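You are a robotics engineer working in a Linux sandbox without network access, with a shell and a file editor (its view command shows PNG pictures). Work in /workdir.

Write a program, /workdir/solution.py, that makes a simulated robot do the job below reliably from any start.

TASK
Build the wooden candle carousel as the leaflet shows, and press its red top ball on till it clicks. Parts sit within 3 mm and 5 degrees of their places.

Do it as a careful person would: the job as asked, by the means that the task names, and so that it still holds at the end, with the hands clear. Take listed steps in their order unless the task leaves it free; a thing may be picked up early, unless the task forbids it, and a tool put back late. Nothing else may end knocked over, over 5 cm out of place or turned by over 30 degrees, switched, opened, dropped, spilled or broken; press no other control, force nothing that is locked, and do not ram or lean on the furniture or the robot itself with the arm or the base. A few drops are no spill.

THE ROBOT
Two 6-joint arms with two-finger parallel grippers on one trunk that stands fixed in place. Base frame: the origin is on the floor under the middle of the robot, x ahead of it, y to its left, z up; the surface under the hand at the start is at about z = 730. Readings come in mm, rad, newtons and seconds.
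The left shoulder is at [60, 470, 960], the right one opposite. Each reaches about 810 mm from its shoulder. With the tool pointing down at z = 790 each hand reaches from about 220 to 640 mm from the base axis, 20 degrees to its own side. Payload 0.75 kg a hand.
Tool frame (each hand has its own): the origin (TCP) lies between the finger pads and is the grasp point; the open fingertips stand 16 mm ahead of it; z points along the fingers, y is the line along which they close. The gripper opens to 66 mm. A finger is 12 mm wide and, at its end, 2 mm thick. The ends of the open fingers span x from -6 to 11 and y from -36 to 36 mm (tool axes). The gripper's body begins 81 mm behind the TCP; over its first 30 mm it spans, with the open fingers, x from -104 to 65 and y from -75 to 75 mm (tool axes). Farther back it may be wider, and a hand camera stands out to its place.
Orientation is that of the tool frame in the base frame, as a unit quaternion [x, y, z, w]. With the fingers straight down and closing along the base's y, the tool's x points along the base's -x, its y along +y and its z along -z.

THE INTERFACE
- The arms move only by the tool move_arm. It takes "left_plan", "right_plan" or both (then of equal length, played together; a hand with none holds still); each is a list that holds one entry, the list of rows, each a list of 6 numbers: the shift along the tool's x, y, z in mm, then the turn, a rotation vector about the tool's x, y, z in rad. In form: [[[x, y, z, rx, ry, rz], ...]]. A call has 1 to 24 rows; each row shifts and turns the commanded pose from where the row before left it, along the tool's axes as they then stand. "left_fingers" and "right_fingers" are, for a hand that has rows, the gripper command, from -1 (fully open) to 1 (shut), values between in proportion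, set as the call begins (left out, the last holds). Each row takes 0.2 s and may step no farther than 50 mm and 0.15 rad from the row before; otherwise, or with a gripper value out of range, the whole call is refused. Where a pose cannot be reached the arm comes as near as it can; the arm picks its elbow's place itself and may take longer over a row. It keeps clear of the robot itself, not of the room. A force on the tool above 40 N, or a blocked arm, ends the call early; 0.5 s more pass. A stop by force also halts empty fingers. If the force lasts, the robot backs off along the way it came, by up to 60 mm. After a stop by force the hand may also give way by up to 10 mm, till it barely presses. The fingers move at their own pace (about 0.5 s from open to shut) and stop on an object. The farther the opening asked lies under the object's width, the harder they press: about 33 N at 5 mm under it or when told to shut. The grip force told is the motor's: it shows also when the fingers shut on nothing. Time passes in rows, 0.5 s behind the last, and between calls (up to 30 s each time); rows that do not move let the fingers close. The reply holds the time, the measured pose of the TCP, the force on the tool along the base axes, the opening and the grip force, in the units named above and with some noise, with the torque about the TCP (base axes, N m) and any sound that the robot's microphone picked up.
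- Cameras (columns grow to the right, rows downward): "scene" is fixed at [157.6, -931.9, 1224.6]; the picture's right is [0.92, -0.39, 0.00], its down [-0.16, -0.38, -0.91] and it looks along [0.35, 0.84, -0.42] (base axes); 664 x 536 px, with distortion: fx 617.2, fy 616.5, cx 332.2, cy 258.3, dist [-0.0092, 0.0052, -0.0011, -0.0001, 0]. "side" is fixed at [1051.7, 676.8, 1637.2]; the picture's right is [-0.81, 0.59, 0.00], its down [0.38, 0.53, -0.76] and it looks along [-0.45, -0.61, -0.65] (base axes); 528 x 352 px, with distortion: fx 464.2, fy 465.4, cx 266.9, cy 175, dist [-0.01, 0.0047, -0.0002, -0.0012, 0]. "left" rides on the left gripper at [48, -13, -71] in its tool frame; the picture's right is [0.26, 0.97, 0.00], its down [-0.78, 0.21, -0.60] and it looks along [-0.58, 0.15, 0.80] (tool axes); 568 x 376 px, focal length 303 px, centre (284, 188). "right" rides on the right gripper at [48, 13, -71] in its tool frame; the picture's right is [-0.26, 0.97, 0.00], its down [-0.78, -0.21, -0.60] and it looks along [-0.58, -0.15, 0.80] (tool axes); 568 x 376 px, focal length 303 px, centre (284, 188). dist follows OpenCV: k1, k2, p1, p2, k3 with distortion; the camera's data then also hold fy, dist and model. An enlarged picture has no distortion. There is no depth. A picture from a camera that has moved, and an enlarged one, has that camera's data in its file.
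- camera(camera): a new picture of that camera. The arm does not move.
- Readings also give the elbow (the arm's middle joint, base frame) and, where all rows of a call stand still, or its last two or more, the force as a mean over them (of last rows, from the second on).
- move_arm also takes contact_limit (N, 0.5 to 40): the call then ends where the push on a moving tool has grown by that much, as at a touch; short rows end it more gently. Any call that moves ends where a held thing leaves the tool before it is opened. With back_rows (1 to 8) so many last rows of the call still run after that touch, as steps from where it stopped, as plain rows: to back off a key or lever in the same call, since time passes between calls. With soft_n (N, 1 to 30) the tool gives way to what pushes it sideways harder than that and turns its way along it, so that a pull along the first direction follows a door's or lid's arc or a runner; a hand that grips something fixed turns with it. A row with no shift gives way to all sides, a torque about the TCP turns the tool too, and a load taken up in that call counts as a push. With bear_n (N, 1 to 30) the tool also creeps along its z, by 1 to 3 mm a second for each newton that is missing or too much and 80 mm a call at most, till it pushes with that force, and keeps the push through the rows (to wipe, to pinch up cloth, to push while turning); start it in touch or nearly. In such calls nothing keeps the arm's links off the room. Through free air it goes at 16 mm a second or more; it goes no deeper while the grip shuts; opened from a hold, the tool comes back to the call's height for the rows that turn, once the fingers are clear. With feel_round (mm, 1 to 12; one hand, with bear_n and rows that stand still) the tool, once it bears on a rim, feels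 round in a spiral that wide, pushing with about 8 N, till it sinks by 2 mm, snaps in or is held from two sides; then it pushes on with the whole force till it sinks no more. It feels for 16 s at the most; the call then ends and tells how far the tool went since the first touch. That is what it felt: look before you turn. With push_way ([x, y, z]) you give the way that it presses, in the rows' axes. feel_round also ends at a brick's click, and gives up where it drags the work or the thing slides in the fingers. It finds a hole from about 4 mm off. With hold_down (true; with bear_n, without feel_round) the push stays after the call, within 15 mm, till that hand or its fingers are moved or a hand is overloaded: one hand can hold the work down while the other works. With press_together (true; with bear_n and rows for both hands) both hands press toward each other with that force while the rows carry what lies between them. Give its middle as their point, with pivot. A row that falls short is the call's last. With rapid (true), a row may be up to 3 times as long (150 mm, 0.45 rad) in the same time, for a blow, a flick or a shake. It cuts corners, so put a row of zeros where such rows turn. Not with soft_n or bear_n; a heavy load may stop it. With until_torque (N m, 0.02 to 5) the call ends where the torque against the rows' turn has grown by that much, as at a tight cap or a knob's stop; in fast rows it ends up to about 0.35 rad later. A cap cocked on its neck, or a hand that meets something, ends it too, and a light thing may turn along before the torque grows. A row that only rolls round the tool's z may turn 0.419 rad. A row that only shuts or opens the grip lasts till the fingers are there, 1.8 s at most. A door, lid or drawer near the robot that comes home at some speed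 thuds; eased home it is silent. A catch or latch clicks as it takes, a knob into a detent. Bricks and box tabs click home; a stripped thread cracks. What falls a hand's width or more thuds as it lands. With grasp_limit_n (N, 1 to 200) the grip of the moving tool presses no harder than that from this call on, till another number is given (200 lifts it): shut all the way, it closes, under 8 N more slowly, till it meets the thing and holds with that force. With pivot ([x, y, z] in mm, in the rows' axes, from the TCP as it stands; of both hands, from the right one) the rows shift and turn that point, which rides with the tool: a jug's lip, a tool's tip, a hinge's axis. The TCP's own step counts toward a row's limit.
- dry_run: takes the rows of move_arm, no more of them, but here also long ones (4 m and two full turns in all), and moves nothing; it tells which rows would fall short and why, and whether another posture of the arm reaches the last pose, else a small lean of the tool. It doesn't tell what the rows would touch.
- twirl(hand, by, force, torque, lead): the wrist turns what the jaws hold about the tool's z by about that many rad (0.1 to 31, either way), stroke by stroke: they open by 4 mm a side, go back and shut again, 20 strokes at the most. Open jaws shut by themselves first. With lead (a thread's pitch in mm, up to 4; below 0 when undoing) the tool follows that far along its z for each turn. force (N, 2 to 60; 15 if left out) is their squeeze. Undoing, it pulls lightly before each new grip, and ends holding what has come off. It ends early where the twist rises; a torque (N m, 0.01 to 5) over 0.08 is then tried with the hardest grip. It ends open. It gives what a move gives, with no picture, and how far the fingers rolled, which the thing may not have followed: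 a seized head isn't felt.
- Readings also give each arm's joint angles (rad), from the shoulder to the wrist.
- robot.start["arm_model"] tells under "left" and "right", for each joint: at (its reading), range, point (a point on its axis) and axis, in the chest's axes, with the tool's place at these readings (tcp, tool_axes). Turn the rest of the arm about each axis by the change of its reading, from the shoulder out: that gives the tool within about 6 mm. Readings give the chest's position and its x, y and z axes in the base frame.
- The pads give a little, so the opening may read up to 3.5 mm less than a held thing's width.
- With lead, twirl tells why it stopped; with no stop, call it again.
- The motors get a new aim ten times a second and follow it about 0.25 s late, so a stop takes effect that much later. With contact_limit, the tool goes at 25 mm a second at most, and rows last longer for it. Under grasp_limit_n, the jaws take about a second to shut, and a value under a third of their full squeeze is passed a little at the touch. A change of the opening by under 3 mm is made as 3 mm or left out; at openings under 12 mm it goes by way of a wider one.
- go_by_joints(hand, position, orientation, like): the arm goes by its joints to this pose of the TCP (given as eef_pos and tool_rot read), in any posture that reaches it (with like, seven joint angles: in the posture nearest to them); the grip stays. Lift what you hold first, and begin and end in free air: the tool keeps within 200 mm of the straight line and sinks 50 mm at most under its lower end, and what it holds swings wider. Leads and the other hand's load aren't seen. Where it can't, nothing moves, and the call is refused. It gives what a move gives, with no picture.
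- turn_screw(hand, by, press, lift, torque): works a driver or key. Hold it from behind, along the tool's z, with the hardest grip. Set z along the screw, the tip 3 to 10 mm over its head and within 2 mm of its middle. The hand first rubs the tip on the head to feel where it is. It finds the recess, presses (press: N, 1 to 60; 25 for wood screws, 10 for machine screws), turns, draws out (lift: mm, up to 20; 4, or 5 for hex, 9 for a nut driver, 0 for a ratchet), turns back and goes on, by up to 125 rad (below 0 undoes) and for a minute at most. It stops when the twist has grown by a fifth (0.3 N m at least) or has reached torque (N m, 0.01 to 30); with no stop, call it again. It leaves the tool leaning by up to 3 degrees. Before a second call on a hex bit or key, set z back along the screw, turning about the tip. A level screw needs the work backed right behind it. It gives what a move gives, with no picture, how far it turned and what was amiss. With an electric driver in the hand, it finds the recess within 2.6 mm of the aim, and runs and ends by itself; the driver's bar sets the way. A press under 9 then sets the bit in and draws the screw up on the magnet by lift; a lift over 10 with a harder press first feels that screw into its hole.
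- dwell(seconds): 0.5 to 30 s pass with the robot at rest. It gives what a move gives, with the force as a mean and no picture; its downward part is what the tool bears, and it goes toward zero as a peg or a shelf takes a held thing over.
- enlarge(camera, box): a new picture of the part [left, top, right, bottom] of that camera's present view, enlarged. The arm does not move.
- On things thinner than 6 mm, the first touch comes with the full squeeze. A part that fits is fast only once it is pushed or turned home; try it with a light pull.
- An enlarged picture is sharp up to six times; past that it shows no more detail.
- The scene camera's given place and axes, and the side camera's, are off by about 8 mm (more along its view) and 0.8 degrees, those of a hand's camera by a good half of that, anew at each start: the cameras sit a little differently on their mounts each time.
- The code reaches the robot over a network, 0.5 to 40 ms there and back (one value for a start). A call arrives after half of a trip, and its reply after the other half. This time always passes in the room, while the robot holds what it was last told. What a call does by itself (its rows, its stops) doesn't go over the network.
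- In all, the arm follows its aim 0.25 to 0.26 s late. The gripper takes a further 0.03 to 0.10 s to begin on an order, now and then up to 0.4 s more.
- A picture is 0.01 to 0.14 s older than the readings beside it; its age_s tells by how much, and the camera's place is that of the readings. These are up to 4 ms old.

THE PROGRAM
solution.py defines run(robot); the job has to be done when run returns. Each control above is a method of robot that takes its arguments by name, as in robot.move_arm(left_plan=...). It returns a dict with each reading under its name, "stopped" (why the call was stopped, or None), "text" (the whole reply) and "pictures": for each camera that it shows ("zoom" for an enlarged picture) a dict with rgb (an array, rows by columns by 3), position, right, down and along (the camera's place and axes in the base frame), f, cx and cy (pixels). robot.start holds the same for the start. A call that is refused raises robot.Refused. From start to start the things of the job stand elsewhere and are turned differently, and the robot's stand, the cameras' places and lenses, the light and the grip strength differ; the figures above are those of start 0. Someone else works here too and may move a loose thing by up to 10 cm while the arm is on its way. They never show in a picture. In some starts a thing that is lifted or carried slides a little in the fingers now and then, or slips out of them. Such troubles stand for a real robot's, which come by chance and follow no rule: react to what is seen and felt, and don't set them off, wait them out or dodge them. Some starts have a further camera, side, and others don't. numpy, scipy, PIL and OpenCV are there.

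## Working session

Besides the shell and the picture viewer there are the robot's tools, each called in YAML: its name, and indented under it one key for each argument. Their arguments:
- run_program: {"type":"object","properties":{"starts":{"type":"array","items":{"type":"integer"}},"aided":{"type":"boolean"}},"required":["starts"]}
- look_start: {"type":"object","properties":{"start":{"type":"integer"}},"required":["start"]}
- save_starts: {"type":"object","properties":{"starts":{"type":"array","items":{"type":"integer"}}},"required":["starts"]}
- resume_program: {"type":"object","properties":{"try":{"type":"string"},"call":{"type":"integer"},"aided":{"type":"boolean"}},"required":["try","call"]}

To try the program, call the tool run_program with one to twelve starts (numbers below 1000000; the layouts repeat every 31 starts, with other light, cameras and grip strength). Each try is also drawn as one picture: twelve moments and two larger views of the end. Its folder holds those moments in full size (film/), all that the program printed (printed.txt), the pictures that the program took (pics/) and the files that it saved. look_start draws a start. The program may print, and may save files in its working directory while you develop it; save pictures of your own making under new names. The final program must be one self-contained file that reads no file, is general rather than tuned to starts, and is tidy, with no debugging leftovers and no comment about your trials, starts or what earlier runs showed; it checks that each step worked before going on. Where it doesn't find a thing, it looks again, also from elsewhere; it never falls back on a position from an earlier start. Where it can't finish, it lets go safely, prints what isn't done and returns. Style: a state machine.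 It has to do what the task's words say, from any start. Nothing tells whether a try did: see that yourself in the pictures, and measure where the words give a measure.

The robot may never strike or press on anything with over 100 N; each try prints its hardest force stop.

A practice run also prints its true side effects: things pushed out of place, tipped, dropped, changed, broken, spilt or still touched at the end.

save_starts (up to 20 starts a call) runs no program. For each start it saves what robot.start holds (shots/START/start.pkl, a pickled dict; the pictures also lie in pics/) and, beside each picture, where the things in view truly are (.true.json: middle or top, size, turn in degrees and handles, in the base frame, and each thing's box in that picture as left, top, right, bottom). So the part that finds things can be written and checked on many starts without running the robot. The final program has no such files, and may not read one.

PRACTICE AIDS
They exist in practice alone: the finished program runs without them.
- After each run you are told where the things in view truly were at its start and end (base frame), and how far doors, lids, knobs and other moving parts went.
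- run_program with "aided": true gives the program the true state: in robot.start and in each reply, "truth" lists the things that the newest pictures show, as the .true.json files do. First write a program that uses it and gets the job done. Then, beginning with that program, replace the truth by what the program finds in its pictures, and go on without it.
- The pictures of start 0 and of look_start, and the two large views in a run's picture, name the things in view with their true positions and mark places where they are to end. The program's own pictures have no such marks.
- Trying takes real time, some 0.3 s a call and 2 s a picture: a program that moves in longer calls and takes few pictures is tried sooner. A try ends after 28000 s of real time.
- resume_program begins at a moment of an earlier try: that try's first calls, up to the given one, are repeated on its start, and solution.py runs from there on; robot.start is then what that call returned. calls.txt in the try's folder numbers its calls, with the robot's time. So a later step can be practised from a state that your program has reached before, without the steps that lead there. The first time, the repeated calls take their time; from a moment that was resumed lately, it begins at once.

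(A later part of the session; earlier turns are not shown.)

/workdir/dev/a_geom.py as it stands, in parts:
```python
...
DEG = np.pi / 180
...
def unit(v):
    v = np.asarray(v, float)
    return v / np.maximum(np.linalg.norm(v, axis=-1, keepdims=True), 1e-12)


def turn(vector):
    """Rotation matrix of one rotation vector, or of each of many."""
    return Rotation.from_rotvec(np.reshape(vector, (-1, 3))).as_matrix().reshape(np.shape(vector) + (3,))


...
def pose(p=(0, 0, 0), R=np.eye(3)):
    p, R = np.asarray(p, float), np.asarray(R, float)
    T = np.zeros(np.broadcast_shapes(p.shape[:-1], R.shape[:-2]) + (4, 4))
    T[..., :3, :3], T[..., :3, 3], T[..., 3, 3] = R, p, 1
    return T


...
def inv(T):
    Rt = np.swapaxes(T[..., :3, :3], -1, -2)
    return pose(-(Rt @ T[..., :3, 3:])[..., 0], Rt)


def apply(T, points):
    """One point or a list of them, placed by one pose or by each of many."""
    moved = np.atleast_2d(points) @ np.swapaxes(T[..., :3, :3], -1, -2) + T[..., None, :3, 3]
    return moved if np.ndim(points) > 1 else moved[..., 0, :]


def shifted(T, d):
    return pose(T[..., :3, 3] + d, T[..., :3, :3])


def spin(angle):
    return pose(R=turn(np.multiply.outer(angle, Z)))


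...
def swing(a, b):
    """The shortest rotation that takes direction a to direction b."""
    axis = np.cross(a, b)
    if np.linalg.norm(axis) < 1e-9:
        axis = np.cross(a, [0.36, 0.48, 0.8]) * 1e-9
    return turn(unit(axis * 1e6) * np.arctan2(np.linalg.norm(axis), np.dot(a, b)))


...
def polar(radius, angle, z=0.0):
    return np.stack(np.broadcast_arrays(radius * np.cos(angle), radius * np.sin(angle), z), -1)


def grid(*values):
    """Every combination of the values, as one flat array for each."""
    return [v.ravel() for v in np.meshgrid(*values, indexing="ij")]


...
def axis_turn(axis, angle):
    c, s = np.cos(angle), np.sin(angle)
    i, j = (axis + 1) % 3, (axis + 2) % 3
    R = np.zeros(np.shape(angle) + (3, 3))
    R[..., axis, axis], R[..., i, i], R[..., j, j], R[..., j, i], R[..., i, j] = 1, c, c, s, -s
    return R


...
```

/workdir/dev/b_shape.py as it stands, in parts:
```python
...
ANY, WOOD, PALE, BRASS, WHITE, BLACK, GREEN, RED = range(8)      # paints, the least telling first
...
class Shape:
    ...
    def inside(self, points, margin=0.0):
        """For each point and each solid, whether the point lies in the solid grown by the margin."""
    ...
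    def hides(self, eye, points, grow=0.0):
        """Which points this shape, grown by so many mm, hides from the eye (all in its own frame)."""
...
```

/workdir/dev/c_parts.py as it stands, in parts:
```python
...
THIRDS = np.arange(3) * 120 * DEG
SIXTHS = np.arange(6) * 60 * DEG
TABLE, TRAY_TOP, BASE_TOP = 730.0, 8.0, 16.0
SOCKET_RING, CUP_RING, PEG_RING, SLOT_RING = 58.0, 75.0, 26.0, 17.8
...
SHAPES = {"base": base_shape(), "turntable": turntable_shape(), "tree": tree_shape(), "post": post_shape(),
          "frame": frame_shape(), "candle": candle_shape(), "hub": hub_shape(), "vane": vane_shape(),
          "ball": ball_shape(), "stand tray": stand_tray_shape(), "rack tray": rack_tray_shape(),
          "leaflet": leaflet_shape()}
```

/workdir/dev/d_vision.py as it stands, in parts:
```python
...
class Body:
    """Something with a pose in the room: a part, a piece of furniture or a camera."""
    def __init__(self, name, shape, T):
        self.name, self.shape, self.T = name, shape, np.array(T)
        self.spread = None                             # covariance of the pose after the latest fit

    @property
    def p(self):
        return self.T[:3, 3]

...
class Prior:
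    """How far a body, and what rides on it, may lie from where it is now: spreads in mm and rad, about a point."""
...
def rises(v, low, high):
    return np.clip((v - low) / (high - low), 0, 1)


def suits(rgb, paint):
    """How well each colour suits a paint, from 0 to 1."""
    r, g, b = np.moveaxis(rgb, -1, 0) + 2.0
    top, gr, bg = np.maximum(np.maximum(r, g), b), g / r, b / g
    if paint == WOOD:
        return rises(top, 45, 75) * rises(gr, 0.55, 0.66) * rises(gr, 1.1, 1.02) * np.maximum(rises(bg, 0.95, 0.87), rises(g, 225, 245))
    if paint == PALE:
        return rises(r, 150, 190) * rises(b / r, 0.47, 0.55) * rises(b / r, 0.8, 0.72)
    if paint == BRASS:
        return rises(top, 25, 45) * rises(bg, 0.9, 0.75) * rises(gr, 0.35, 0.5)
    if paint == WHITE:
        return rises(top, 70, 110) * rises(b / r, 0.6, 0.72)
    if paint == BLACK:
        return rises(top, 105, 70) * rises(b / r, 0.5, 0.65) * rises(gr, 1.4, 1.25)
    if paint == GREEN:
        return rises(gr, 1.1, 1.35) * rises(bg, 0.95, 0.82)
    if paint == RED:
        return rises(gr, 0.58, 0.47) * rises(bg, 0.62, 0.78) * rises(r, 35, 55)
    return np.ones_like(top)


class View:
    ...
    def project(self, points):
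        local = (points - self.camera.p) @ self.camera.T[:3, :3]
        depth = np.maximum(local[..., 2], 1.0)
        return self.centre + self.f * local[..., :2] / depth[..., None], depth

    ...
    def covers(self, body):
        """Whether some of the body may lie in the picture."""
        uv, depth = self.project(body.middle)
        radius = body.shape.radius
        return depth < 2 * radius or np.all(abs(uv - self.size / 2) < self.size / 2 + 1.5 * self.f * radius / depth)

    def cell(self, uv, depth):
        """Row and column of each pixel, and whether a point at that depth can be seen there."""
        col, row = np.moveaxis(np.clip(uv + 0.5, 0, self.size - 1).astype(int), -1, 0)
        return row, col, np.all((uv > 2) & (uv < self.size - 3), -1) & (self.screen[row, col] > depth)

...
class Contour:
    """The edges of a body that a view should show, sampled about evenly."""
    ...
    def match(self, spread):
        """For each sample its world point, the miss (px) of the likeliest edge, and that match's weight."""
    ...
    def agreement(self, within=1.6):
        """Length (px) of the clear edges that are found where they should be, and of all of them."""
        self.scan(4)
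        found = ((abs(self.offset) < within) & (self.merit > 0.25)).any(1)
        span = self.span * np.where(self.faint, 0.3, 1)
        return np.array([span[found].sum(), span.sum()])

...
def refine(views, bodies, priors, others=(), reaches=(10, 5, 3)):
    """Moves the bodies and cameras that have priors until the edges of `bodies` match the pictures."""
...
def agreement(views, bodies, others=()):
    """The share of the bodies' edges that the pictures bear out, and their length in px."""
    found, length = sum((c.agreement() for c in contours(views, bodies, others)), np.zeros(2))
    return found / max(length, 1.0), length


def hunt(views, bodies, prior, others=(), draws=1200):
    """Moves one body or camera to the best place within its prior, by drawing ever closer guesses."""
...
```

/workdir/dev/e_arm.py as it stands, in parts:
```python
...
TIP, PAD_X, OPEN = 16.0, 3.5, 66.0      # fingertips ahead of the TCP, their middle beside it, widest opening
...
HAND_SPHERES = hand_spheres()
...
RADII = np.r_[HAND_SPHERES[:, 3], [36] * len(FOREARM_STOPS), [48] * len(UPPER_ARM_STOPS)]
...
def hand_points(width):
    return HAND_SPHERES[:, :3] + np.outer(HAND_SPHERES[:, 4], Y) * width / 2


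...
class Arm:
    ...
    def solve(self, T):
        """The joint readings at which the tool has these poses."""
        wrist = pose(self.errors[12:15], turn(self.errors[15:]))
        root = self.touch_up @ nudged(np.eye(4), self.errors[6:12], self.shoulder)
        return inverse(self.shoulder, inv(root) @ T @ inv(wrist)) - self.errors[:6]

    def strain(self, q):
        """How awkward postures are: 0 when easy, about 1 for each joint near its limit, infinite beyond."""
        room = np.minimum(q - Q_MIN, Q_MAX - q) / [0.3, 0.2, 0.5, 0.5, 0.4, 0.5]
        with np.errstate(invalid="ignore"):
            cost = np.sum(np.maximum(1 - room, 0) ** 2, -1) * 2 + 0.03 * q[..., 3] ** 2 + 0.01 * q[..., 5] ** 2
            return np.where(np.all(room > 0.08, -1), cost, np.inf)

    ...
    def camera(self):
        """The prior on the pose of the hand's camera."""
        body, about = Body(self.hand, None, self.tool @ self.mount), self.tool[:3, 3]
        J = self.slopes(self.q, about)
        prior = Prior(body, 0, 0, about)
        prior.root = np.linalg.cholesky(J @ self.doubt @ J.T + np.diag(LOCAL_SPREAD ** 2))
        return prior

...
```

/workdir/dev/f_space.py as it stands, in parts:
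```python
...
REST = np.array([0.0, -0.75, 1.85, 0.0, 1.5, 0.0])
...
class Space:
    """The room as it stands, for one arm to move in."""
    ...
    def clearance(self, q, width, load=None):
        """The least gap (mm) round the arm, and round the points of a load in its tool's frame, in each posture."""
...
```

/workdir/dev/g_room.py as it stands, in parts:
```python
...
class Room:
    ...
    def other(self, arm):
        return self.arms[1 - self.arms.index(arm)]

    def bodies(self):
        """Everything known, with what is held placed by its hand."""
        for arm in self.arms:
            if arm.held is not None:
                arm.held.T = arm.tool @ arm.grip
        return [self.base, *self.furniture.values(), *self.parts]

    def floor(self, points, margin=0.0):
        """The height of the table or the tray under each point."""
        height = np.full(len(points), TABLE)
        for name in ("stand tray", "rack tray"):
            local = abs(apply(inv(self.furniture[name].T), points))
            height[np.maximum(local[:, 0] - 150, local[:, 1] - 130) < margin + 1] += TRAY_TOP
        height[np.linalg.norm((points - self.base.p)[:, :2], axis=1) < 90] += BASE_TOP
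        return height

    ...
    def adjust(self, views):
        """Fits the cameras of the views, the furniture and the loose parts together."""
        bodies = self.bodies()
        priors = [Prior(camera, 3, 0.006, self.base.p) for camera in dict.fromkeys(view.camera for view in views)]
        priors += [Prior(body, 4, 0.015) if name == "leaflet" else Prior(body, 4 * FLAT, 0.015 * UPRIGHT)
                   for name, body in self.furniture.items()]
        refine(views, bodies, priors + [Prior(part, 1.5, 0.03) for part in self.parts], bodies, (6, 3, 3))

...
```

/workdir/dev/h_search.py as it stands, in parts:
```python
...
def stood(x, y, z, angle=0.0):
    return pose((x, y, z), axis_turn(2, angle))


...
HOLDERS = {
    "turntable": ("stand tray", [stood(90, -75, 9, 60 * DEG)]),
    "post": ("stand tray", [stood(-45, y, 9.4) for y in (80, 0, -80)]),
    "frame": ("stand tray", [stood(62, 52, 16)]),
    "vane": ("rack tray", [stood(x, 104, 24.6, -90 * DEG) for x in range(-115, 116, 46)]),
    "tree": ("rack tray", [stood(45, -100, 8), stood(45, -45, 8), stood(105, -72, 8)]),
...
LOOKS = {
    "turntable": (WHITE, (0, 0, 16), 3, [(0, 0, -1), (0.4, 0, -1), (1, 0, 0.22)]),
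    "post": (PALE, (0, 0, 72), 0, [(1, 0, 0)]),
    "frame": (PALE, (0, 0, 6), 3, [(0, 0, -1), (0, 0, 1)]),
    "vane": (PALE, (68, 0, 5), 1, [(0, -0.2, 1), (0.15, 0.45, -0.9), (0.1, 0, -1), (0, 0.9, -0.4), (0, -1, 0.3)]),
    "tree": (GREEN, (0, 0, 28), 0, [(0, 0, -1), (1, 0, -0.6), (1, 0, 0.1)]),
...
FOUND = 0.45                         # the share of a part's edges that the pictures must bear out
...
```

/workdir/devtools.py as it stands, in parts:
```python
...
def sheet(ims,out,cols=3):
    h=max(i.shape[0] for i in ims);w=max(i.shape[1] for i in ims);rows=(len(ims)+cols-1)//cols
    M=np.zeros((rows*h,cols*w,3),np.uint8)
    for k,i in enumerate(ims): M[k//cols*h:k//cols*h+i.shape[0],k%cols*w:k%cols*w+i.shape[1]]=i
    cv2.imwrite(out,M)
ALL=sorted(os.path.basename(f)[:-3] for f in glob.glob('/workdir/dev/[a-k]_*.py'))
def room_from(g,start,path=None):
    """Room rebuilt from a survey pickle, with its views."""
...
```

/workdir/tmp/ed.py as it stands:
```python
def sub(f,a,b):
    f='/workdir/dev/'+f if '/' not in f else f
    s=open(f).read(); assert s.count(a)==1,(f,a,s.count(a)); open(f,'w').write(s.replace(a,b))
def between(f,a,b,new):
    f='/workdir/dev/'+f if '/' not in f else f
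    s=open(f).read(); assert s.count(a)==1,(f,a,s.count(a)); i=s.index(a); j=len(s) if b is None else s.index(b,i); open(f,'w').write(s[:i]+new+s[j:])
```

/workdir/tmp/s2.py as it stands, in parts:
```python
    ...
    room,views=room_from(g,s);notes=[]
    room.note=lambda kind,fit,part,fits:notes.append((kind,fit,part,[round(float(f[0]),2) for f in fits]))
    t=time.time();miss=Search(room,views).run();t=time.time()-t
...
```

View /workdir/tmp/m.png

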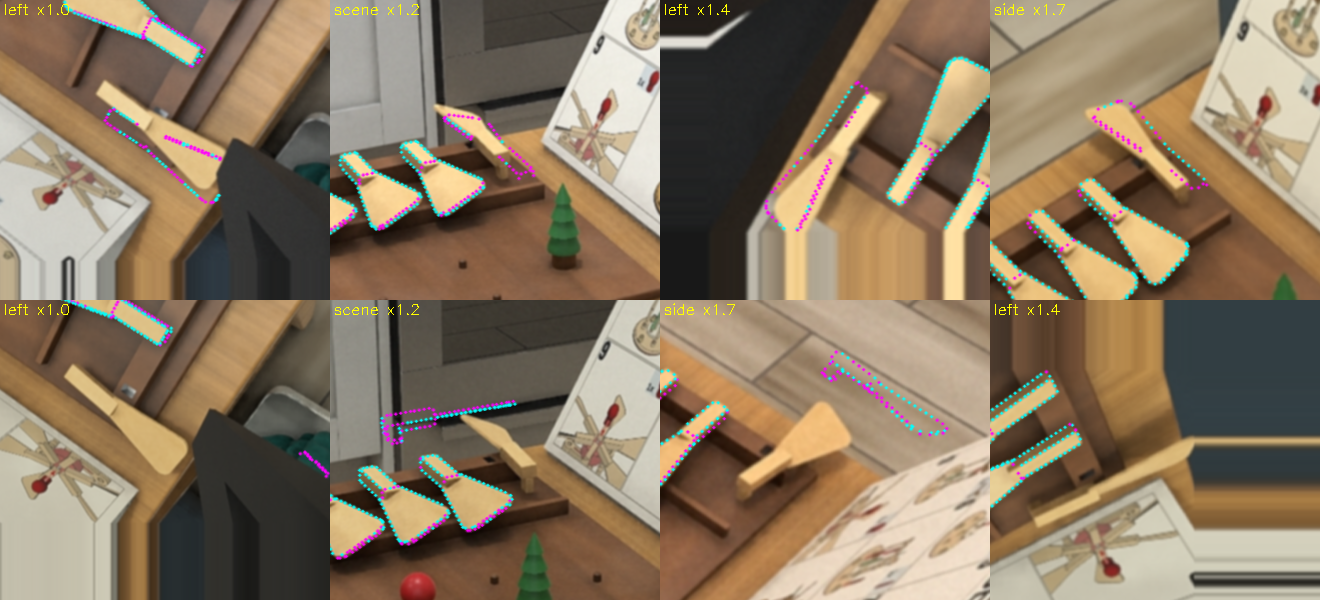

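```bash
cd /workdir/tmp && python3 - <<'E'
from ed import *
between('h_search.py','FOUND = 0.45',None,'''FOUND, SURE = 0.5, 0.72              # shares of a part's edges that the pictures bear out


class Search:
    """Looks in a set of views for the parts whose places are not known."""

    def __init__(self, room, views):
        self.room, self.views = room, views

    def missing(self):
        return [kind for kind, (_, holders) in HOLDERS.items()
                for _ in range(len(holders) - sum(part.name == kind for part in self.room.parts))]

    def check_holders(self):
        for kind, (tray, holders) in HOLDERS.items():
            for holder in holders:
                if kind in self.missing():
                    fit, part = self.try_poses(kind, [self.room.furniture[tray].T @ holder], 1.5, 0.02)
                    if fit > FOUND:
                        self.room.parts.append(part)

    def run(self):
        """Adds what it finds to the room, and returns the kinds that are still missing."""
        self.check_holders()
        self.room.adjust(self.views)
        for kind in self.missing():
            best = FOUND, None
            for spot in self.spots(kind):
                best = max(best, self.try_poses(kind, self.lying(kind, spot), [6, 6, 4], 0.14), key=lambda entry: entry[0])
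                if best[0] > SURE:
                    break
            if best[1] is not None:
                self.room.parts.append(best[1])
        return self.missing()

    def spots(self, kind):
        """The likeliest points over the table at which the views show a kind's paint and no known thing."""
        paint = LOOKS[kind][0]
        axes = np.arange(160, 860, 4.0), np.arange(-680, 560, 4.0), TABLE + np.arange(6, 60, 8.0)
        points = np.column_stack(grid(*axes))
        shown, seen = np.zeros((2, len(self.views), len(points)), np.float32)
        for k, view in enumerate(self.views):
            row, col, seen[k] = view.cell(*view.project(points))
            shown[k] = view.paint(paint)[row, col] * seen[k]
        some = np.flatnonzero(shown.sum(0) > np.maximum(0.25 * seen.sum(0), 1.2))
        shown, seen = shown[:, some], seen[:, some] > 0
        for body in self.room.bodies():
            back = inv(body.T)
            local = apply(back, points[some])
            alike = (WOOD if paint == PALE else paint) in body.shape.edges[:, 14]
            for k, view in enumerate(self.views):
                eye, ray = apply(back, view.camera.p), local[seen[k]]
                seen[k, seen[k]] = ~body.shape.hides(eye, ray + alike * 300 * unit(ray - eye), 1.5)
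        score = np.zeros(len(points))
        score[some] = ((shown * seen).sum(0) / (seen.sum(0) + 1.5)) ** 3
        score = cv2.GaussianBlur(score.reshape([len(axis) for axis in axes]), (0, 0), 2.0).ravel()
        chosen = []
        while score.max() > 0.02 and len(chosen) < 4:
            chosen.append(points[np.argmax(score)])
            score[np.linalg.norm(points - chosen[-1], axis=1) < 25] = 0
        return chosen

    def lying(self, kind, point):
        """The poses in which a part may lie with its spot at a point."""
        _, spot, repeats, downs = LOOKS[kind]
        poses = []
        for down in downs:
            level = repeats != 1 and down[0] == 0
            headings = np.arange(0, 360 / (repeats or 360) if level else 360, 20) * DEG
            lowest = self.room.floor(point[None])[0] + ((SHAPES[kind].skin - spot) @ unit(down)).max()
            at = np.r_[point[:2], max(lowest, point[2] - 5)]
            poses += list(pose(at, axis_turn(2, headings) @ swing(unit(down), -Z)) @ pose(-np.array(spot)))
        return poses

    def try_poses(self, kind, poses, shift, tilt):
        """Fits a new part from each of the poses, and returns the best with its agreement."""
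        room, part = self.room, Body(kind, SHAPES[kind], poses[0])
        near = [body for body in room.bodies() if np.linalg.norm(body.middle - part.middle) < body.shape.radius + 200]
        views = self.best_views(part, near)
        ranked = []
        for T in poses:
            part.T = T
            prior = Prior(part, shift, tilt, apply(T, LOOKS[kind][1]))
            ranked.append((hunt(views[:4], [part], prior, near, 240), part.T))
        fits = []
        for _, part.T in sorted(ranked, key=lambda entry: -entry[0])[:6]:
            fits.append((*self.settle(part, views, near, np.multiply(shift, 0.5), tilt), part.T))
        fit, length, part.T = max(fits, key=lambda entry: (entry[0] - 0.35) * entry[1])
        self.room.note(kind, fit, part, fits)
        clash = any(body.shape.inside(apply(inv(body.T) @ part.T, part.shape.skin), -1).any(1).mean() > 0.1
                    for body in near if body in room.parts)
        return fit * min(length / 150, 1) * (not clash), part

    def best_views(self, part, near):
        """The sharpest view of a part from each camera that sees it, the best first."""
        best = {}
        for view in self.views:
            if view.covers(part):
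                worth = Contour(view, part, near).span.sum()
                if worth > best.get(view.camera, (None, 30))[1]:
                    best[view.camera] = view, worth
        return [view for view, _ in sorted(best.values(), key=lambda entry: -entry[1])][:6]

    @staticmethod
    def settle(part, views, near, shift, tilt):
        """Fits a part closely, also in its other turns about its axis, and tells how well it agrees."""
        repeats = LOOKS[part.name][2]
        hunt(views, [part], Prior(part, shift, tilt * 0.7), near, 600)
        refine(views, [part], [Prior(part, shift, tilt)], near, (5, 3))
        if repeats > 1:
            start, fits = part.T, []
            for angle in np.arange(0, 360 / repeats, 8) * DEG:
                part.T = start @ spin(angle)
                fits.append((agreement(views, [part], near)[0], angle))
            part.T = start @ spin(max(fits)[1])
            refine(views, [part], [Prior(part, 1, 0.05)], near, (5, 3))
        return agreement(views, [part], near)
''')
E
cd ..
(./py tmp/s2.py 0,2,3,5,7,8,9 > tmp/o1.txt 2>&1 &  ./py tmp/s2.py 11,12,14,15,17,18,19 > tmp/o2.txt 2>&1; wait); cat tmp/o1.txt tmp/o2.txt | python3 -c "
import sys,re
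for l in sys.stdin:
    if l.startswith('start'): print('\n'+l.strip()[:24],end=' ')
    else:
        m=re.match(r'\s+(\w+) (\w+) (\[.*?\]) (\[.*\]) tilt (\d+)',l)
        print('| %s %s %.2f t%s'%(m[1],m[2],max(eval(m[3])),m[5]) if m else l,end=' ')
"
```

```text
start 0 17s missing [] h | vane OK 0.87 t12 | tree OK 0.72 t1 | tree no 0.35 t4 | tree no 0.42 t8 | tree no 0.19 t60 | hub OK 0.90 t0 
start 2 12s missing [] h | tree OK 0.80 t0 | hub OK 0.85 t0 | ball OK 0.96 t89 
start 3 16s missing [] h | tree no 0.63 t63 | tree OK 0.84 t0 | tree no 0.63 t63 | tree no 0.43 t78 | tree OK 0.64 t63 | tree no 0.33 t52 
start 5 23s missing [] h | turntable OK 0.85 t0 | vane OK 0.90 t15 | tree OK 0.83 t0 | tree OK 0.79 t0 
start 7 23s missing [] h | turntable OK 0.91 t0 | vane OK 0.76 t4 | tree OK 0.84 t0 | tree OK 0.83 t0 | ball OK 0.77 t89 
start 8 16s missing [] h | tree OK 0.80 t0 | hub no 0.14 t168 | hub no 0.64 t15 | hub no 0.67 t15 | hub OK 0.64 t165 | ball OK 0.98 t85 
start 9 17s missing [] h | turntable OK 0.88 t28 | tree OK 0.76 t0 
start 11 26s missing []  | turntable OK 0.83 t0 | vane OK 0.88 t16 | tree OK 0.83 t0 | tree OK 0.75 t0 | tree OK 0.74 t0 | hub OK 0.87 t0 | ball OK 0.93 t89 
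start 12 20s missing []  | vane OK 0.84 t2 | tree OK 0.79 t0 | tree no 0.69 t1 | tree no 0.71 t1 | tree OK 0.72 t1 | hub OK 0.76 t0 
start 14 31s missing []  | turntable OK 0.85 t0 | vane OK 0.80 t21 | tree no 0.70 t0 | tree OK 0.75 t0 | tree no 0.70 t0 | tree OK 0.73 t0 | tree OK 0.70 t0 | tree no 0.70 t0 | tree no 0.68 t0 | tree no 0.45 t0 
start 15 21s missing []  | turntable OK 0.89 t0 | vane OK 0.73 t30 | hub OK 0.76 t13 
start 17 14s missing []  | vane OK 0.82 t175 | hub OK 0.97 t17 
start 18 22s missing []  | turntable OK 0.89 t0 | tree OK 0.67 t0 | tree no 0.54 t2 | tree no 0.42 t52 | tree no 0.57 t0 | hub OK 0.82 t12 | ball OK 0.87 t89 
start 19 20s missing []  | vane OK 0.88 t42 | vane OK 0.83 t178 | tree OK 0.82 t0 | hub OK 0.89 t1 
```

```bash
cd /workdir/tmp && python3 - <<'E'
from ed import *
sub('h_search.py','''                    fit, part = self.try_poses(kind, [self.room.furniture[tray].T @ holder], 1.5, 0.02)
''','''                    _, fit, part = self.try_poses(kind, [[self.room.furniture[tray].T @ holder]], 1.5, 0.02)
''')
between('h_search.py','            best = FOUND, None','        return self.missing()\n\n    def spots','''            found = []
            for spot in self.spots(kind):
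                worth, fit, part = self.try_poses(kind, self.lying(kind, spot), [6, 6, 4], 0.14)
                found += [(worth, part)] * int(fit > FOUND)
                if fit > SURE:
                    break
            if found:
                self.room.parts.append(max(found, key=lambda entry: entry[0])[1])
''')
sub('h_search.py','"""The poses in which a part may lie with its spot at a point."""','"""For each way in which a part may lie, its poses with its spot at a point."""')
sub('h_search.py','poses += list(pose(at, axis_turn(2, headings) @ swing(unit(down), -Z)) @ pose(-np.array(spot)))','poses.append(pose(at, axis_turn(2, headings) @ swing(unit(down), -Z)) @ pose(-np.array(spot)))')
between('h_search.py','    def try_poses(','        self.room.note','''    def try_poses(self, kind, ways, shift, tilt):
        """Fits a new part from the poses of each way of lying, and returns the best: its worth, agreement and body."""
        room, part = self.room, Body(kind, SHAPES[kind], ways[0][0])
        near = [body for body in room.bodies() if np.linalg.norm(body.middle - part.middle) < body.shape.radius + 200]
        views, fits = self.best_views(part, near), []
        for poses in ways:
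            ranked = []
            for part.T in poses:
                prior = Prior(part, shift, tilt, apply(part.T, LOOKS[kind][1]))
                ranked.append((hunt(views[:4], [part], prior, near, 240), part.T))
            for _, part.T in sorted(ranked, key=lambda entry: -entry[0])[:2]:
                fit, length = self.settle(part, views, near, np.multiply(shift, 0.5), tilt)
                fits.append(((fit - 0.35) * length, fit * min(length / 150, 1), part.T))
        worth, fit, part.T = max(fits, key=lambda entry: entry[0])
''')
sub('h_search.py','return fit * min(length / 150, 1) * (not clash), part','return worth, fit * (not clash), part')
sub('h_search.py','FOUND, SURE = 0.5, 0.72','FOUND, SURE = 0.5, 0.68')
E
cd ..; sed -i 's/round(float(f\[0\]),2) for f in fits/round(float(f[1]),2) for f in fits/' tmp/s2.py
(./py tmp/s2.py 0,2,3,5,7,8,9 > tmp/o1.txt 2>&1 &  ./py tmp/s2.py 11,12,14,15,17,18,19 > tmp/o2.txt 2>&1; wait); cat tmp/o1.txt tmp/o2.txt | grep -v "tree" | python3 -c "
import sys,re
for l in sys.stdin:
    if l.startswith('start'): print('\n'+l.strip()[:24],end=' ')
    else:
        m=re.match(r'\s+(\w+) (\w+) (\[.*?\]) (\[.*\]) tilt (\d+)',l)
        print('| %s %s %.2f t%s'%(m[1],m[2],max(eval(m[3])),m[5]) if m else l,end=' ')
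"; ./py -c "
from devtools import *
ims=[cv2.imread(f'tmp/found{s}.png') for s in (0,2,3,5,7,8,9,11,12,14,15,17,18,19)]
t=[im[:150,k*150:k*150+150] for im in ims for k in range(0,12,2) if im[:150,k*150:k*150+150].any()]
sheet(t,'tmp/m.png',10)"
```

```text
start 0 16s missing [] h | vane OK 0.87 t12 | hub OK 0.90 t0 
start 2 13s missing [] h | hub OK 0.85 t0 | ball OK 0.96 t89 
start 3 14s missing [] h 
start 5 24s missing [] h | turntable OK 0.83 t0 | vane OK 0.90 t15 
start 7 22s missing [] h | turntable OK 0.91 t0 | vane OK 0.76 t4 | ball OK 0.77 t89 
start 8 13s missing [] h | hub no 0.14 t168 | hub OK 0.64 t15 | hub no 0.67 t15 | hub no 0.64 t165 | ball OK 0.98 t85 
start 9 16s missing [] h | turntable OK 0.77 t28 
start 11 29s missing []  | turntable OK 0.82 t0 | vane OK 0.88 t16 | hub OK 0.87 t0 | ball OK 0.93 t89 
start 12 17s missing []  | vane OK 0.84 t2 | hub OK 0.76 t0 
start 14 30s missing []  | turntable no 0.67 t0 | turntable OK 0.89 t0 | vane OK 0.80 t21 
start 15 21s missing []  | turntable OK 0.88 t0 | vane OK 0.73 t30 | hub OK 0.76 t13 
start 17 12s missing []  | vane OK 0.82 t175 | hub OK 0.97 t17 
start 18 19s missing []  | turntable OK 0.88 t0 | hub OK 0.82 t12 | ball OK 0.87 t89 
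start 19 20s missing []  | vane OK 0.88 t42 | vane OK 0.83 t178 | hub OK 0.89 t1 
```

View /workdir/tmp/m.png

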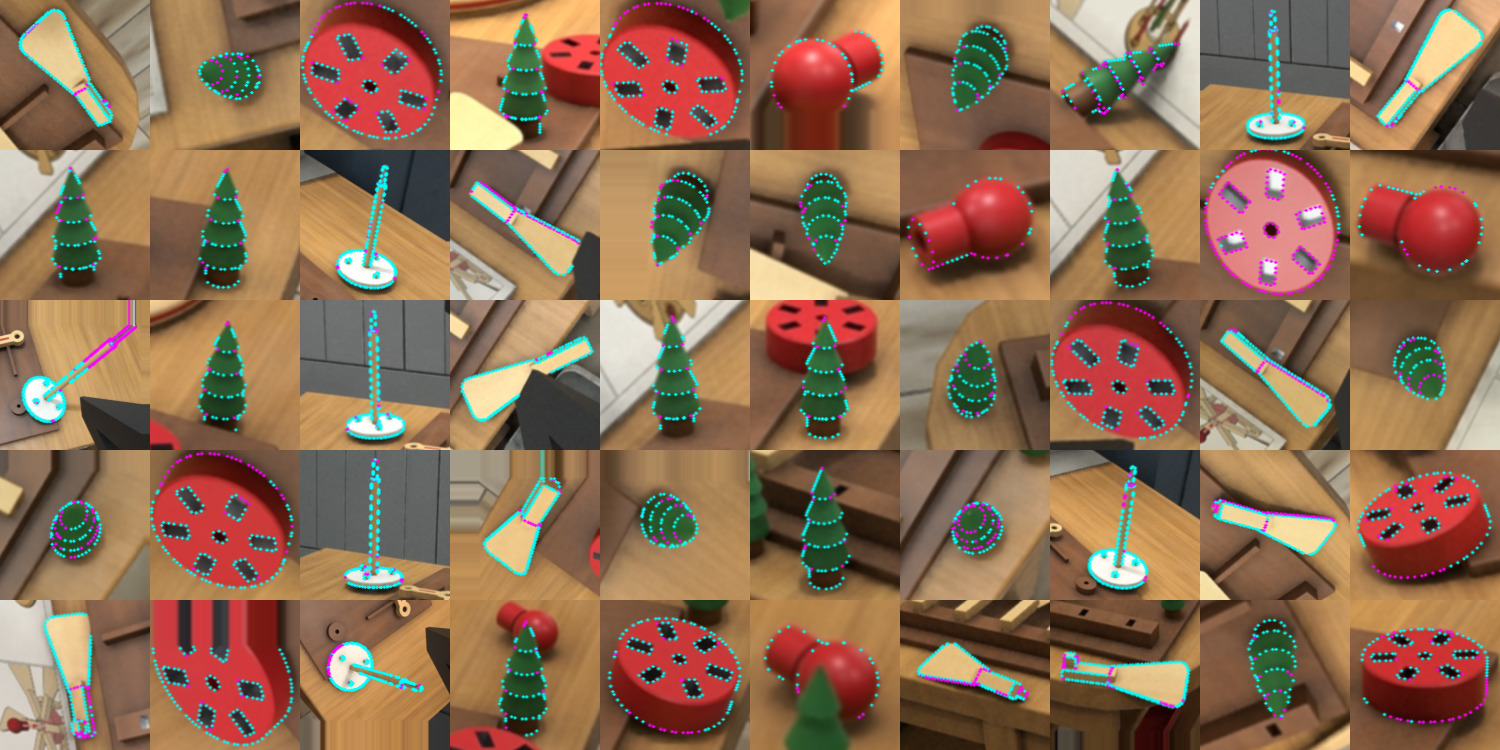

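```bash
cd /workdir/tmp && python3 - <<'E'
from ed import *
sub('d_vision.py','''        return rises(gr, 0.58, 0.47) * rises(bg, 0.62, 0.78) * rises(r, 35, 55)''','''        glare = rises(gr, 0.74, 0.66) * rises(bg, 0.88, 0.95)
        return np.maximum(rises(gr, 0.58, 0.47) * rises(bg, 0.62, 0.78), glare) * rises(r, 35, 55)''')
sub('d_vision.py','''        self.spread = None                             # covariance of the pose after the latest fit
''','''        self.spread = None                             # covariance of the pose after the latest fit
        self.place = None                              # where a part is built in
''')
E
cd ..
cat > dev/i_plan.py <<'E'


# ---------------------------------------------------------------- what goes where, and how it is held

class Place:
    """Where a part belongs: its pose on the thing that bears it, and how far it slides in."""

    def __init__(self, kind, host, T, depth):
        self.kind, self.host, self.T, self.depth = kind, host, T, depth


PLACES = ([Place("turntable", "base", stood(0, 0, 17.8, 60 * DEG), 10.2)]
          + [Place("tree", "turntable", pose(polar(PEG_RING, a, 17.8)), 7.2) for a in THIRDS]
          + [Place("post", "base", pose(polar(SOCKET_RING, a, 18.45)), 9.6) for a in THIRDS]
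          + [Place("frame", "base", stood(0, 0, 152.9), 45.4)]
          + [Place("candle", "base", pose(polar(CUP_RING, a + np.pi, 17)), 12) for a in THIRDS]
          + [Place("hub", "turntable", stood(0, 0, 153.8, -30 * DEG), 26.7)]
          + [Place("vane", "hub", spin(a) @ stood(SLOT_RING, 0, 18), 11) for a in SIXTHS]
          + [Place("ball", "turntable", stood(0, 0, 171.8), 8.7)])
HOVER, STAND_OFF, LIFT = 16.0, 42.0, 30.0      # over a place, short of a grasp, and out of a holder
PLAY = 12.0                                    # how much wider than a part the fingers open
HANDOVER_COST = 5.0


class Grasps:
    """The ways to hold a kind of part: poses of the tool in its frame, apart from the turns that repeat its shape."""

    def __init__(self, kind, spots, tilts, reaches):
        """Each spot is (x, z, width, cost); the tips go past it by one of the reaches."""
        shape, repeats = SHAPES[kind], LOOKS[kind][2] or 24
        self.turns = spin(np.arange(repeats) * 2 * np.pi / repeats)
        round_spot = spots[0][0] == 0
        k, tilt, reach, offset, flip = grid(range(len(spots)), np.multiply(tilts, DEG), reaches,
                                            np.arange(0, 360 / repeats, 15 if round_spot else 360) * DEG, [0] if round_spot else [0, np.pi])
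        x, z, self.width, cost = np.array(spots, float)[k].T
        self.pad = np.column_stack([PAD_X + 0 * x, 0 * x, TIP - reach])
        self.T = spin(offset) @ pose(np.c_[x, 0 * x, z], axis_turn(1, np.pi + tilt)) @ spin(flip) @ pose(-self.pad)
        self.cost = cost + 0.25 * tilt ** 2 + 0.2 * (max(reaches) - reach)
        skin = cKDTree(shape.skin)
        for i, T in enumerate(self.T):
            for back, extra in ((0, 3), (10, PLAY), (20, PLAY), (35, PLAY)):
                points = apply(T, hand_points(self.width[i] + extra) - back * Z)
                if (skin.query(points)[0] - HAND_SPHERES[:, 3]).min() < 0.3:
                    self.cost[i] = np.inf
        keep = np.isfinite(self.cost)
        self.T, self.width, self.pad, self.cost = self.T[keep], self.width[keep], self.pad[keep], self.cost[keep]


TILTS = np.arange(-105, 106, 15)
GRASPS = {
    "turntable": Grasps("turntable", [(0, 135, 10, 0), (0, 90, 10, 0.2)], TILTS, [8]),
    "tree": Grasps("tree", [(0, 23.5, 20.2, 0), (0, 34.5, 16.4, 1.0)], TILTS, [6]),
    "post": Grasps("post", [(0, 126, 14.1, 0), (0, 72, 14.3, 0.3)], TILTS, [8, 4]),
    "frame": Grasps("frame", [(27, 5, 15.8, 0), (37, 5, 15.8, 0.4)], TILTS, [5]),
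    "candle": Grasps("candle", [(0, 50, 13.9, 0), (0, 32, 13.9, 0.5)], TILTS, [8, 4]),
    "hub": Grasps("hub", [(0, 10, 54, 0)], np.arange(-180, 180, 15), [6, 3]),
    "vane": Grasps("vane", [(21, 5, 12.2, 0), (4, 5, 12.2, 0.7)], np.arange(-180, 180, 15), [5, 2]),
    "ball": Grasps("ball", [(0, 21.4, 21.8, 0), (0, 6, 14.1, 2)], np.arange(-135, 136, 15), [6, 3]),
}


def crowding(gap):
    """The cost of working with so little room (mm)."""
    with np.errstate(divide="ignore"):
        return np.where(gap > 1.2, 4 / gap + 8 / gap ** 2, np.inf)


class Planner:
    """Chooses hands, grasps and places for one kind of part, as the room stands."""

    def __init__(self, room, kind):
        self.room, self.grasps = room, GRASPS[kind]
        taken = [part.place for part in room.parts]
        self.places = [place for place in PLACES if place.kind == kind and place not in taken]
        self._seat_costs = {}

    def work_cost(self, space, tools, widths, rise):
        """The cost of working at each pose of the tool, from which it also backs off and rises."""
        arm, shape = space.arm, tools.shape[:-2]
        tools, widths = tools.reshape(-1, 4, 4), np.broadcast_to(widths, shape).ravel()
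        ways = [tools @ pose(-back * Z) for back in (0, 15, STAND_OFF)] + [shifted(tools, share * rise * Z) for share in (0.4, 1)]
        q = arm.solve(np.array(ways))
        cost = arm.strain(q).max(0)
        cost[~(abs(q - q[0]).max((0, 2)) < 0.8)] = np.inf
        for width in np.unique(widths):
            gap = np.full(len(cost), np.inf)
            for postures, slack in zip(q, (0, 0.5, 3, 0, 1)):
                some = np.isfinite(cost) & (widths == width) & (gap > 1.2)
                if some.any():
                    gap[some] = np.minimum(gap[some], space.clearance(postures[some], min(width + PLAY, OPEN)) - slack)
            cost += np.where(widths == width, crowding(gap), 0)
        return cost.reshape(shape)

    def seat_costs(self, arm, grasps, widths):
        """For each grasp, place and turn, the pose of the tool and the cost of building the part in."""
        seats = np.array([self.room.seat(place) for place in self.places])
        tools = seats[:, None] @ self.grasps.turns @ grasps[:, None, None]
        space = Space(self.room, arm, [a.held for a in self.room.arms], False)
        return tools, self.work_cost(space, tools, widths[:, None, None], self.places[0].depth + HOVER)

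    def final_costs(self, arm):
        """What it costs at best to build the part in from each grasp."""
        if arm not in self._seat_costs:
            self._seat_costs[arm] = self.seat_costs(arm, self.grasps.T, self.grasps.width)[1].min((1, 2)) + self.grasps.cost
        return self._seat_costs[arm]

    def best_seat(self, arm):
        """The cost, the place and the part's pose in it for the part in this hand."""
        tools, costs = self.seat_costs(arm, inv(arm.grip)[None], np.array([arm.width]))
        j, k = np.unravel_index(np.argmin(costs[0]), costs[0].shape)
        return costs[0, j, k], self.places[j], self.grasps.turns[k]

    def best_pick(self, part, spurned=()):
        """The cost of the cheapest way to get a loose part to its place, and its first hand, grasp and turn."""
        best, passes = (np.inf, None, None, None), []
        tools = part.T @ self.grasps.turns @ self.grasps.T[:, None]
        for arm in self.room.arms:
            costs = self.work_cost(Space(self.room, arm, [part], False), tools, self.grasps.width[:, None], LIFT)
            for tool in spurned:
                costs += 4 * (abs(tools - tool)[..., :3, :3].max((-1, -2)) < 0.4)
            for i, k in enumerate(costs.argmin(1)):
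                best = min(best, (costs[i, k] + self.final_costs(arm)[i], arm, i, k), key=lambda plan: plan[0])
                passes.append((costs[i, k] + self.grasps.cost[i], arm, i, k))
        for cost, arm, i, k in sorted(passes, key=lambda plan: plan[0])[:14]:
            onward = self.best_handover(arm, self.grasps.T[i], self.grasps.width[i], best[0] - cost)[0]
            best = min(best, (cost + onward, arm, i, k), key=lambda plan: plan[0])
        return best

    def best_handover(self, giver, grasp, width, limit=np.inf):
        """The cost of passing a part on and building it in, if under a limit; the giver's posture, and the new grasp and turn."""
        taker, grasps = self.room.other(giver), self.grasps
        best = (np.inf, None, None, None)
        if limit < HANDOVER_COST + self.final_costs(taker).min():
            return best
        own = cKDTree(apply(grasp, hand_points(width + 6)))
        costs = HANDOVER_COST + self.final_costs(taker)
        tried = 0
        for i in np.argsort(costs):
            if costs[i] >= min(limit, best[0]) or tried > 8:
                break
            poses = grasps.turns @ grasps.T[i]
            opened = hand_points(min(grasps.width[i] + PLAY, OPEN))
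            gaps = np.min([self.hand_gap(own, apply(poses, opened - back * Z)) - back / 10 for back in (0, 15, STAND_OFF)], 0)
            ks = [k for k in np.argsort(-gaps)[:8] if gaps[k] > 1.2]
            if ks:
                tried += 1
                cost, q, n = self.meeting(giver, inv(grasp) @ poses[ks], crowding(gaps[ks]), inv(grasp))
                best = min(best, (costs[i] + cost, q, i, ks[n]), key=lambda plan: plan[0])
        return best

    @staticmethod
    def hand_gap(own, points):
        """The least gap between one hand's spheres and another's, for each pose of the latter."""
        apart, nearest = own.query(points, k=6)
        return ((apart - HAND_SPHERES[nearest, 3]).min(-1) - HAND_SPHERES[:, 3]).min(-1)

    def meeting(self, giver, takes, extra, grip):
        """The best posture in which to offer a part, for one of the taker's poses in the giver's frame."""
        room, taker = self.room, self.room.other(giver)
        x, y, z = grid([-140, -60], [-120, 0, 120], [110, 180, 290])
        spots = room.base.p + np.c_[x, y, z]
        offers = (pose(spots[:, None], ORIENTATIONS) @ pose(-TIP * Z)).reshape(-1, 4, 4)
        q = giver.solve(np.array([offers, offers @ pose(-STAND_OFF * Z)]))
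        cost = giver.strain(q).max(0) + (offers[:, 2, 3] - TABLE) / 250
        some = np.argsort(cost)[:min(900, np.isfinite(cost).sum())]
        offers, q, cost = offers[some], q[:, some], cost[some]
        tools = offers[:, None] @ takes
        q_taker = taker.solve(np.array([tools, tools @ pose(-STAND_OFF * Z)]))
        cost = cost[:, None] + taker.strain(q_taker).max(0) + extra
        cost[~(abs(q_taker[0] - q_taker[1]).max(-1) < 0.6) | ~(abs(q[0] - q[1]).max(-1) < 0.6)[:, None]] = np.inf
        m, n = np.unravel_index(np.argsort(cost, None)[:60], cost.shape)
        m, n = m[np.isfinite(cost[m, n])], n[np.isfinite(cost[m, n])]
        if not len(m):
            return np.inf, None, 0
        held = [arm.held for arm in room.arms]
        load = apply(grip, SHAPES[self.places[0].kind].skin[::6])
        gap = np.minimum(Space(room, giver, held, None).clearance(q[:, m], 30, load).min(0),
                         Space(room, taker, held, None).clearance(q_taker[:, m, n], 40).min(0))
        limbs = len(HAND_SPHERES) - 4
        for a, b in zip(giver.points(q[0, m], 30)[:, limbs:], taker.points(q_taker[0, m, n], 30)[:, limbs:]):
            pass
        total = cost[m, n] + crowding((gap - 10) / 2)
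        k = np.argmin(total)
        return total[k], q[0, m[k]], n[k]


ORIENTATIONS = Rotation.random(500, random_state=0).as_matrix()
E
python3 - <<'E'
import sys;sys.path.insert(0,'/workdir/tmp')
from ed import *
sub('i_plan.py','''        limbs = len(HAND_SPHERES) - 4
        for a, b in zip(giver.points(q[0, m], 30)[:, limbs:], taker.points(q_taker[0, m, n], 30)[:, limbs:]):
            pass
''','''        limbs = slice(len(HAND_SPHERES) - 14, None)
        apart = np.linalg.norm(giver.points(q[0, m], 30)[:, limbs, None] - taker.points(q_taker[0, m, n], 30)[:, None, limbs], axis=-1)
        gap = np.minimum(gap, (apart - RADII[limbs, None] - RADII[limbs]).min((1, 2)))
''')
sub('i_plan.py','Space(room, giver, held, None)','Space(room, giver, held, False)')
sub('i_plan.py','Space(room, taker, held, None)','Space(room, taker, held, False)')
sub('g_room.py','''    def floor(self''','''    def built(self, kind):
        """The built-in things of a kind."""
        return [self.base] if kind == "base" else [part for part in self.parts if part.name == kind and part.place]

    def seat(self, place):
        """The pose of a part in this place."""
        return self.built(place.host)[0].T @ place.T

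    def floor(self''')
E
cat > tmp/p1.py <<'E'
from devtools import *
t=time.time();g=load(*ALL);globals().update(g)
if len(sys.argv)>2: print('load %.1f'%(time.time()-t),{k:len(v.T) for k,v in GRASPS.items()})
def tilt(T): return int(round(np.arctan2(-T[2,2]*0+np.hypot(T[0,2],T[1,2]),-T[2,2])/DEG))*(1 if T[2,0]>0 else -1)
for s in map(int,sys.argv[1].split(',')):
    room,_=room_from(g,s);B=[Body(n,SHAPES[n],T) for n,T in pickle.load(open(f'tmp/layout{s}.pkl','rb'))]
    room.base=B[0];room.furniture={b.name:b for b in B[1:4]};room.parts=B[4:]
    for a in room.arms: a.q=REST.copy()
    out=[];t=time.time()
    for place in PLACES:
        pl=Planner(room,place.kind);loose=[p for p in room.parts if p.name==place.kind and not p.place]
        plans=[pl.best_pick(p) for p in loose];n=int(np.argmin([p[0] for p in plans]));cost,arm,i,k=plans[n];part=loose[n];G=pl.grasps
        txt=place.kind[:2]
        if np.isinf(cost):
            out.append(txt+':FAIL');part.place=pl.places[0];part.T=room.seat(part.place);continue
        arm.held,arm.grip,arm.width=part,inv(G.turns[k]@G.T[i]),G.width[i];txt+=':%s%d'%(arm.hand[0].upper(),tilt(G.T[i]))
        c,pc,turnT=pl.best_seat(arm);h=pl.best_handover(arm,inv(arm.grip),arm.width,c)
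        if h[0]<c:
            arm.held=None;arm=room.other(arm);arm.held,arm.grip,arm.width=part,inv(G.turns[h[3]]@G.T[h[2]]),G.width[h[2]];txt+='>%d'%tilt(G.T[h[2]])
            c,pc,turnT=pl.best_seat(arm)
        arm.held=None;part.place=pc;part.T=room.seat(pc);out.append(txt+'(%.0f)'%cost)
    print(s,room.base.p[:2].round(),'%.0fs'%(time.time()-t),' '.join(out),flush=True)
E
(./py tmp/p1.py 0,3,7 v > tmp/o1.txt 2>&1 &  ./py tmp/p1.py 12,17,19 > tmp/o2.txt 2>&1; wait); cat tmp/o1.txt tmp/o2.txt
```

```text
/workdir/dev/i_plan.py:125: RuntimeWarning: invalid value encountered in scalar subtract
  onward = self.best_handover(arm, self.grasps.T[i], self.grasps.width[i], best[0] - cost)[0]
load 1.0 {'turntable': 224, 'tree': 30, 'post': 60, 'frame': 43, 'candle': 60, 'hub': 192, 'vane': 164, 'ball': 69}
0 [ 535. -139.] 127s tu:R-15(0) tr:R45(2) tr:R-45(3) tr:FAIL po:R-15(0) po:R30(0) po:R45(1) fr:R-30(2) ca:R30(1) ca:R30(1) ca:FAIL hu:R-15(2) va:L15>-60(11) va:L30>-30(15) va:FAIL va:FAIL va:FAIL va:FAIL ba:R-45(2)
3 [495.  -0.] 61s tu:R-30(0) tr:L30(1) tr:L45(1) tr:L90>-45(10) po:R-15(0) po:R45(0) po:R45(1) fr:R-45(2) ca:R30(1) ca:R30(1) ca:L-45(1) hu:L-30(2) va:L-15(1) va:L-30(1) va:L-30(2) va:L-45(8) va:FAIL va:FAIL ba:L30(2)
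7 [ 487. -102.] 81s tu:R-15(0) tr:R45(1) tr:L-45(2) tr:R45(3) po:R-15(0) po:R30(0) po:R45(0) fr:R-30(2) ca:R30(0) ca:R30(1) ca:R-15>-75(12) hu:R-30(2) va:L-45(1) va:L45(2) va:L0>-60(10) va:FAIL va:FAIL va:FAIL ba:L90>-15(13)
12 [439. -62.] 61s tu:R-15(0) tr:L30(1) tr:L-45(1) tr:L-45>-60(14) po:R-15(0) po:R30(0) po:R30(0) fr:R-30(2) ca:R30(0) ca:R30(1) ca:L-45(2) hu:R-15(1) va:L-30(1) va:L-30(1) va:L-45(2) va:L-45(8) va:FAIL va:FAIL ba:L30(2)
/workdir/dev/i_plan.py:125: RuntimeWarning: invalid value encountered in scalar subtract
  onward = self.best_handover(arm, self.grasps.T[i], self.grasps.width[i], best[0] - cost)[0]
17 [529.  -2.] 120s tu:R-30(0) tr:L45(1) tr:L-45(2) tr:FAIL po:R-15(0) po:R45(1) po:R45(1) fr:R-30(2) ca:R30(1) ca:R45(1) ca:R-15>-75(14) hu:L-30(1) va:L-30(1) va:L-45(1) va:L-45(2) va:FAIL va:FAIL va:FAIL ba:L-45(2)
19 [558. -94.] 77s tu:R-15(0) tr:L-60(3) tr:R45(4) tr:L45(6) po:R-15(0) po:R30(0) po:R45(1) fr:R-30(2) ca:R30(1) ca:R30(1) ca:R-45>-60(15) hu:R-30(2) va:L15>-60(12) va:L-180>-60(14) va:L15>-60(15) va:L30>-30(15) va:FAIL va:FAIL ba:R-45(3)
```

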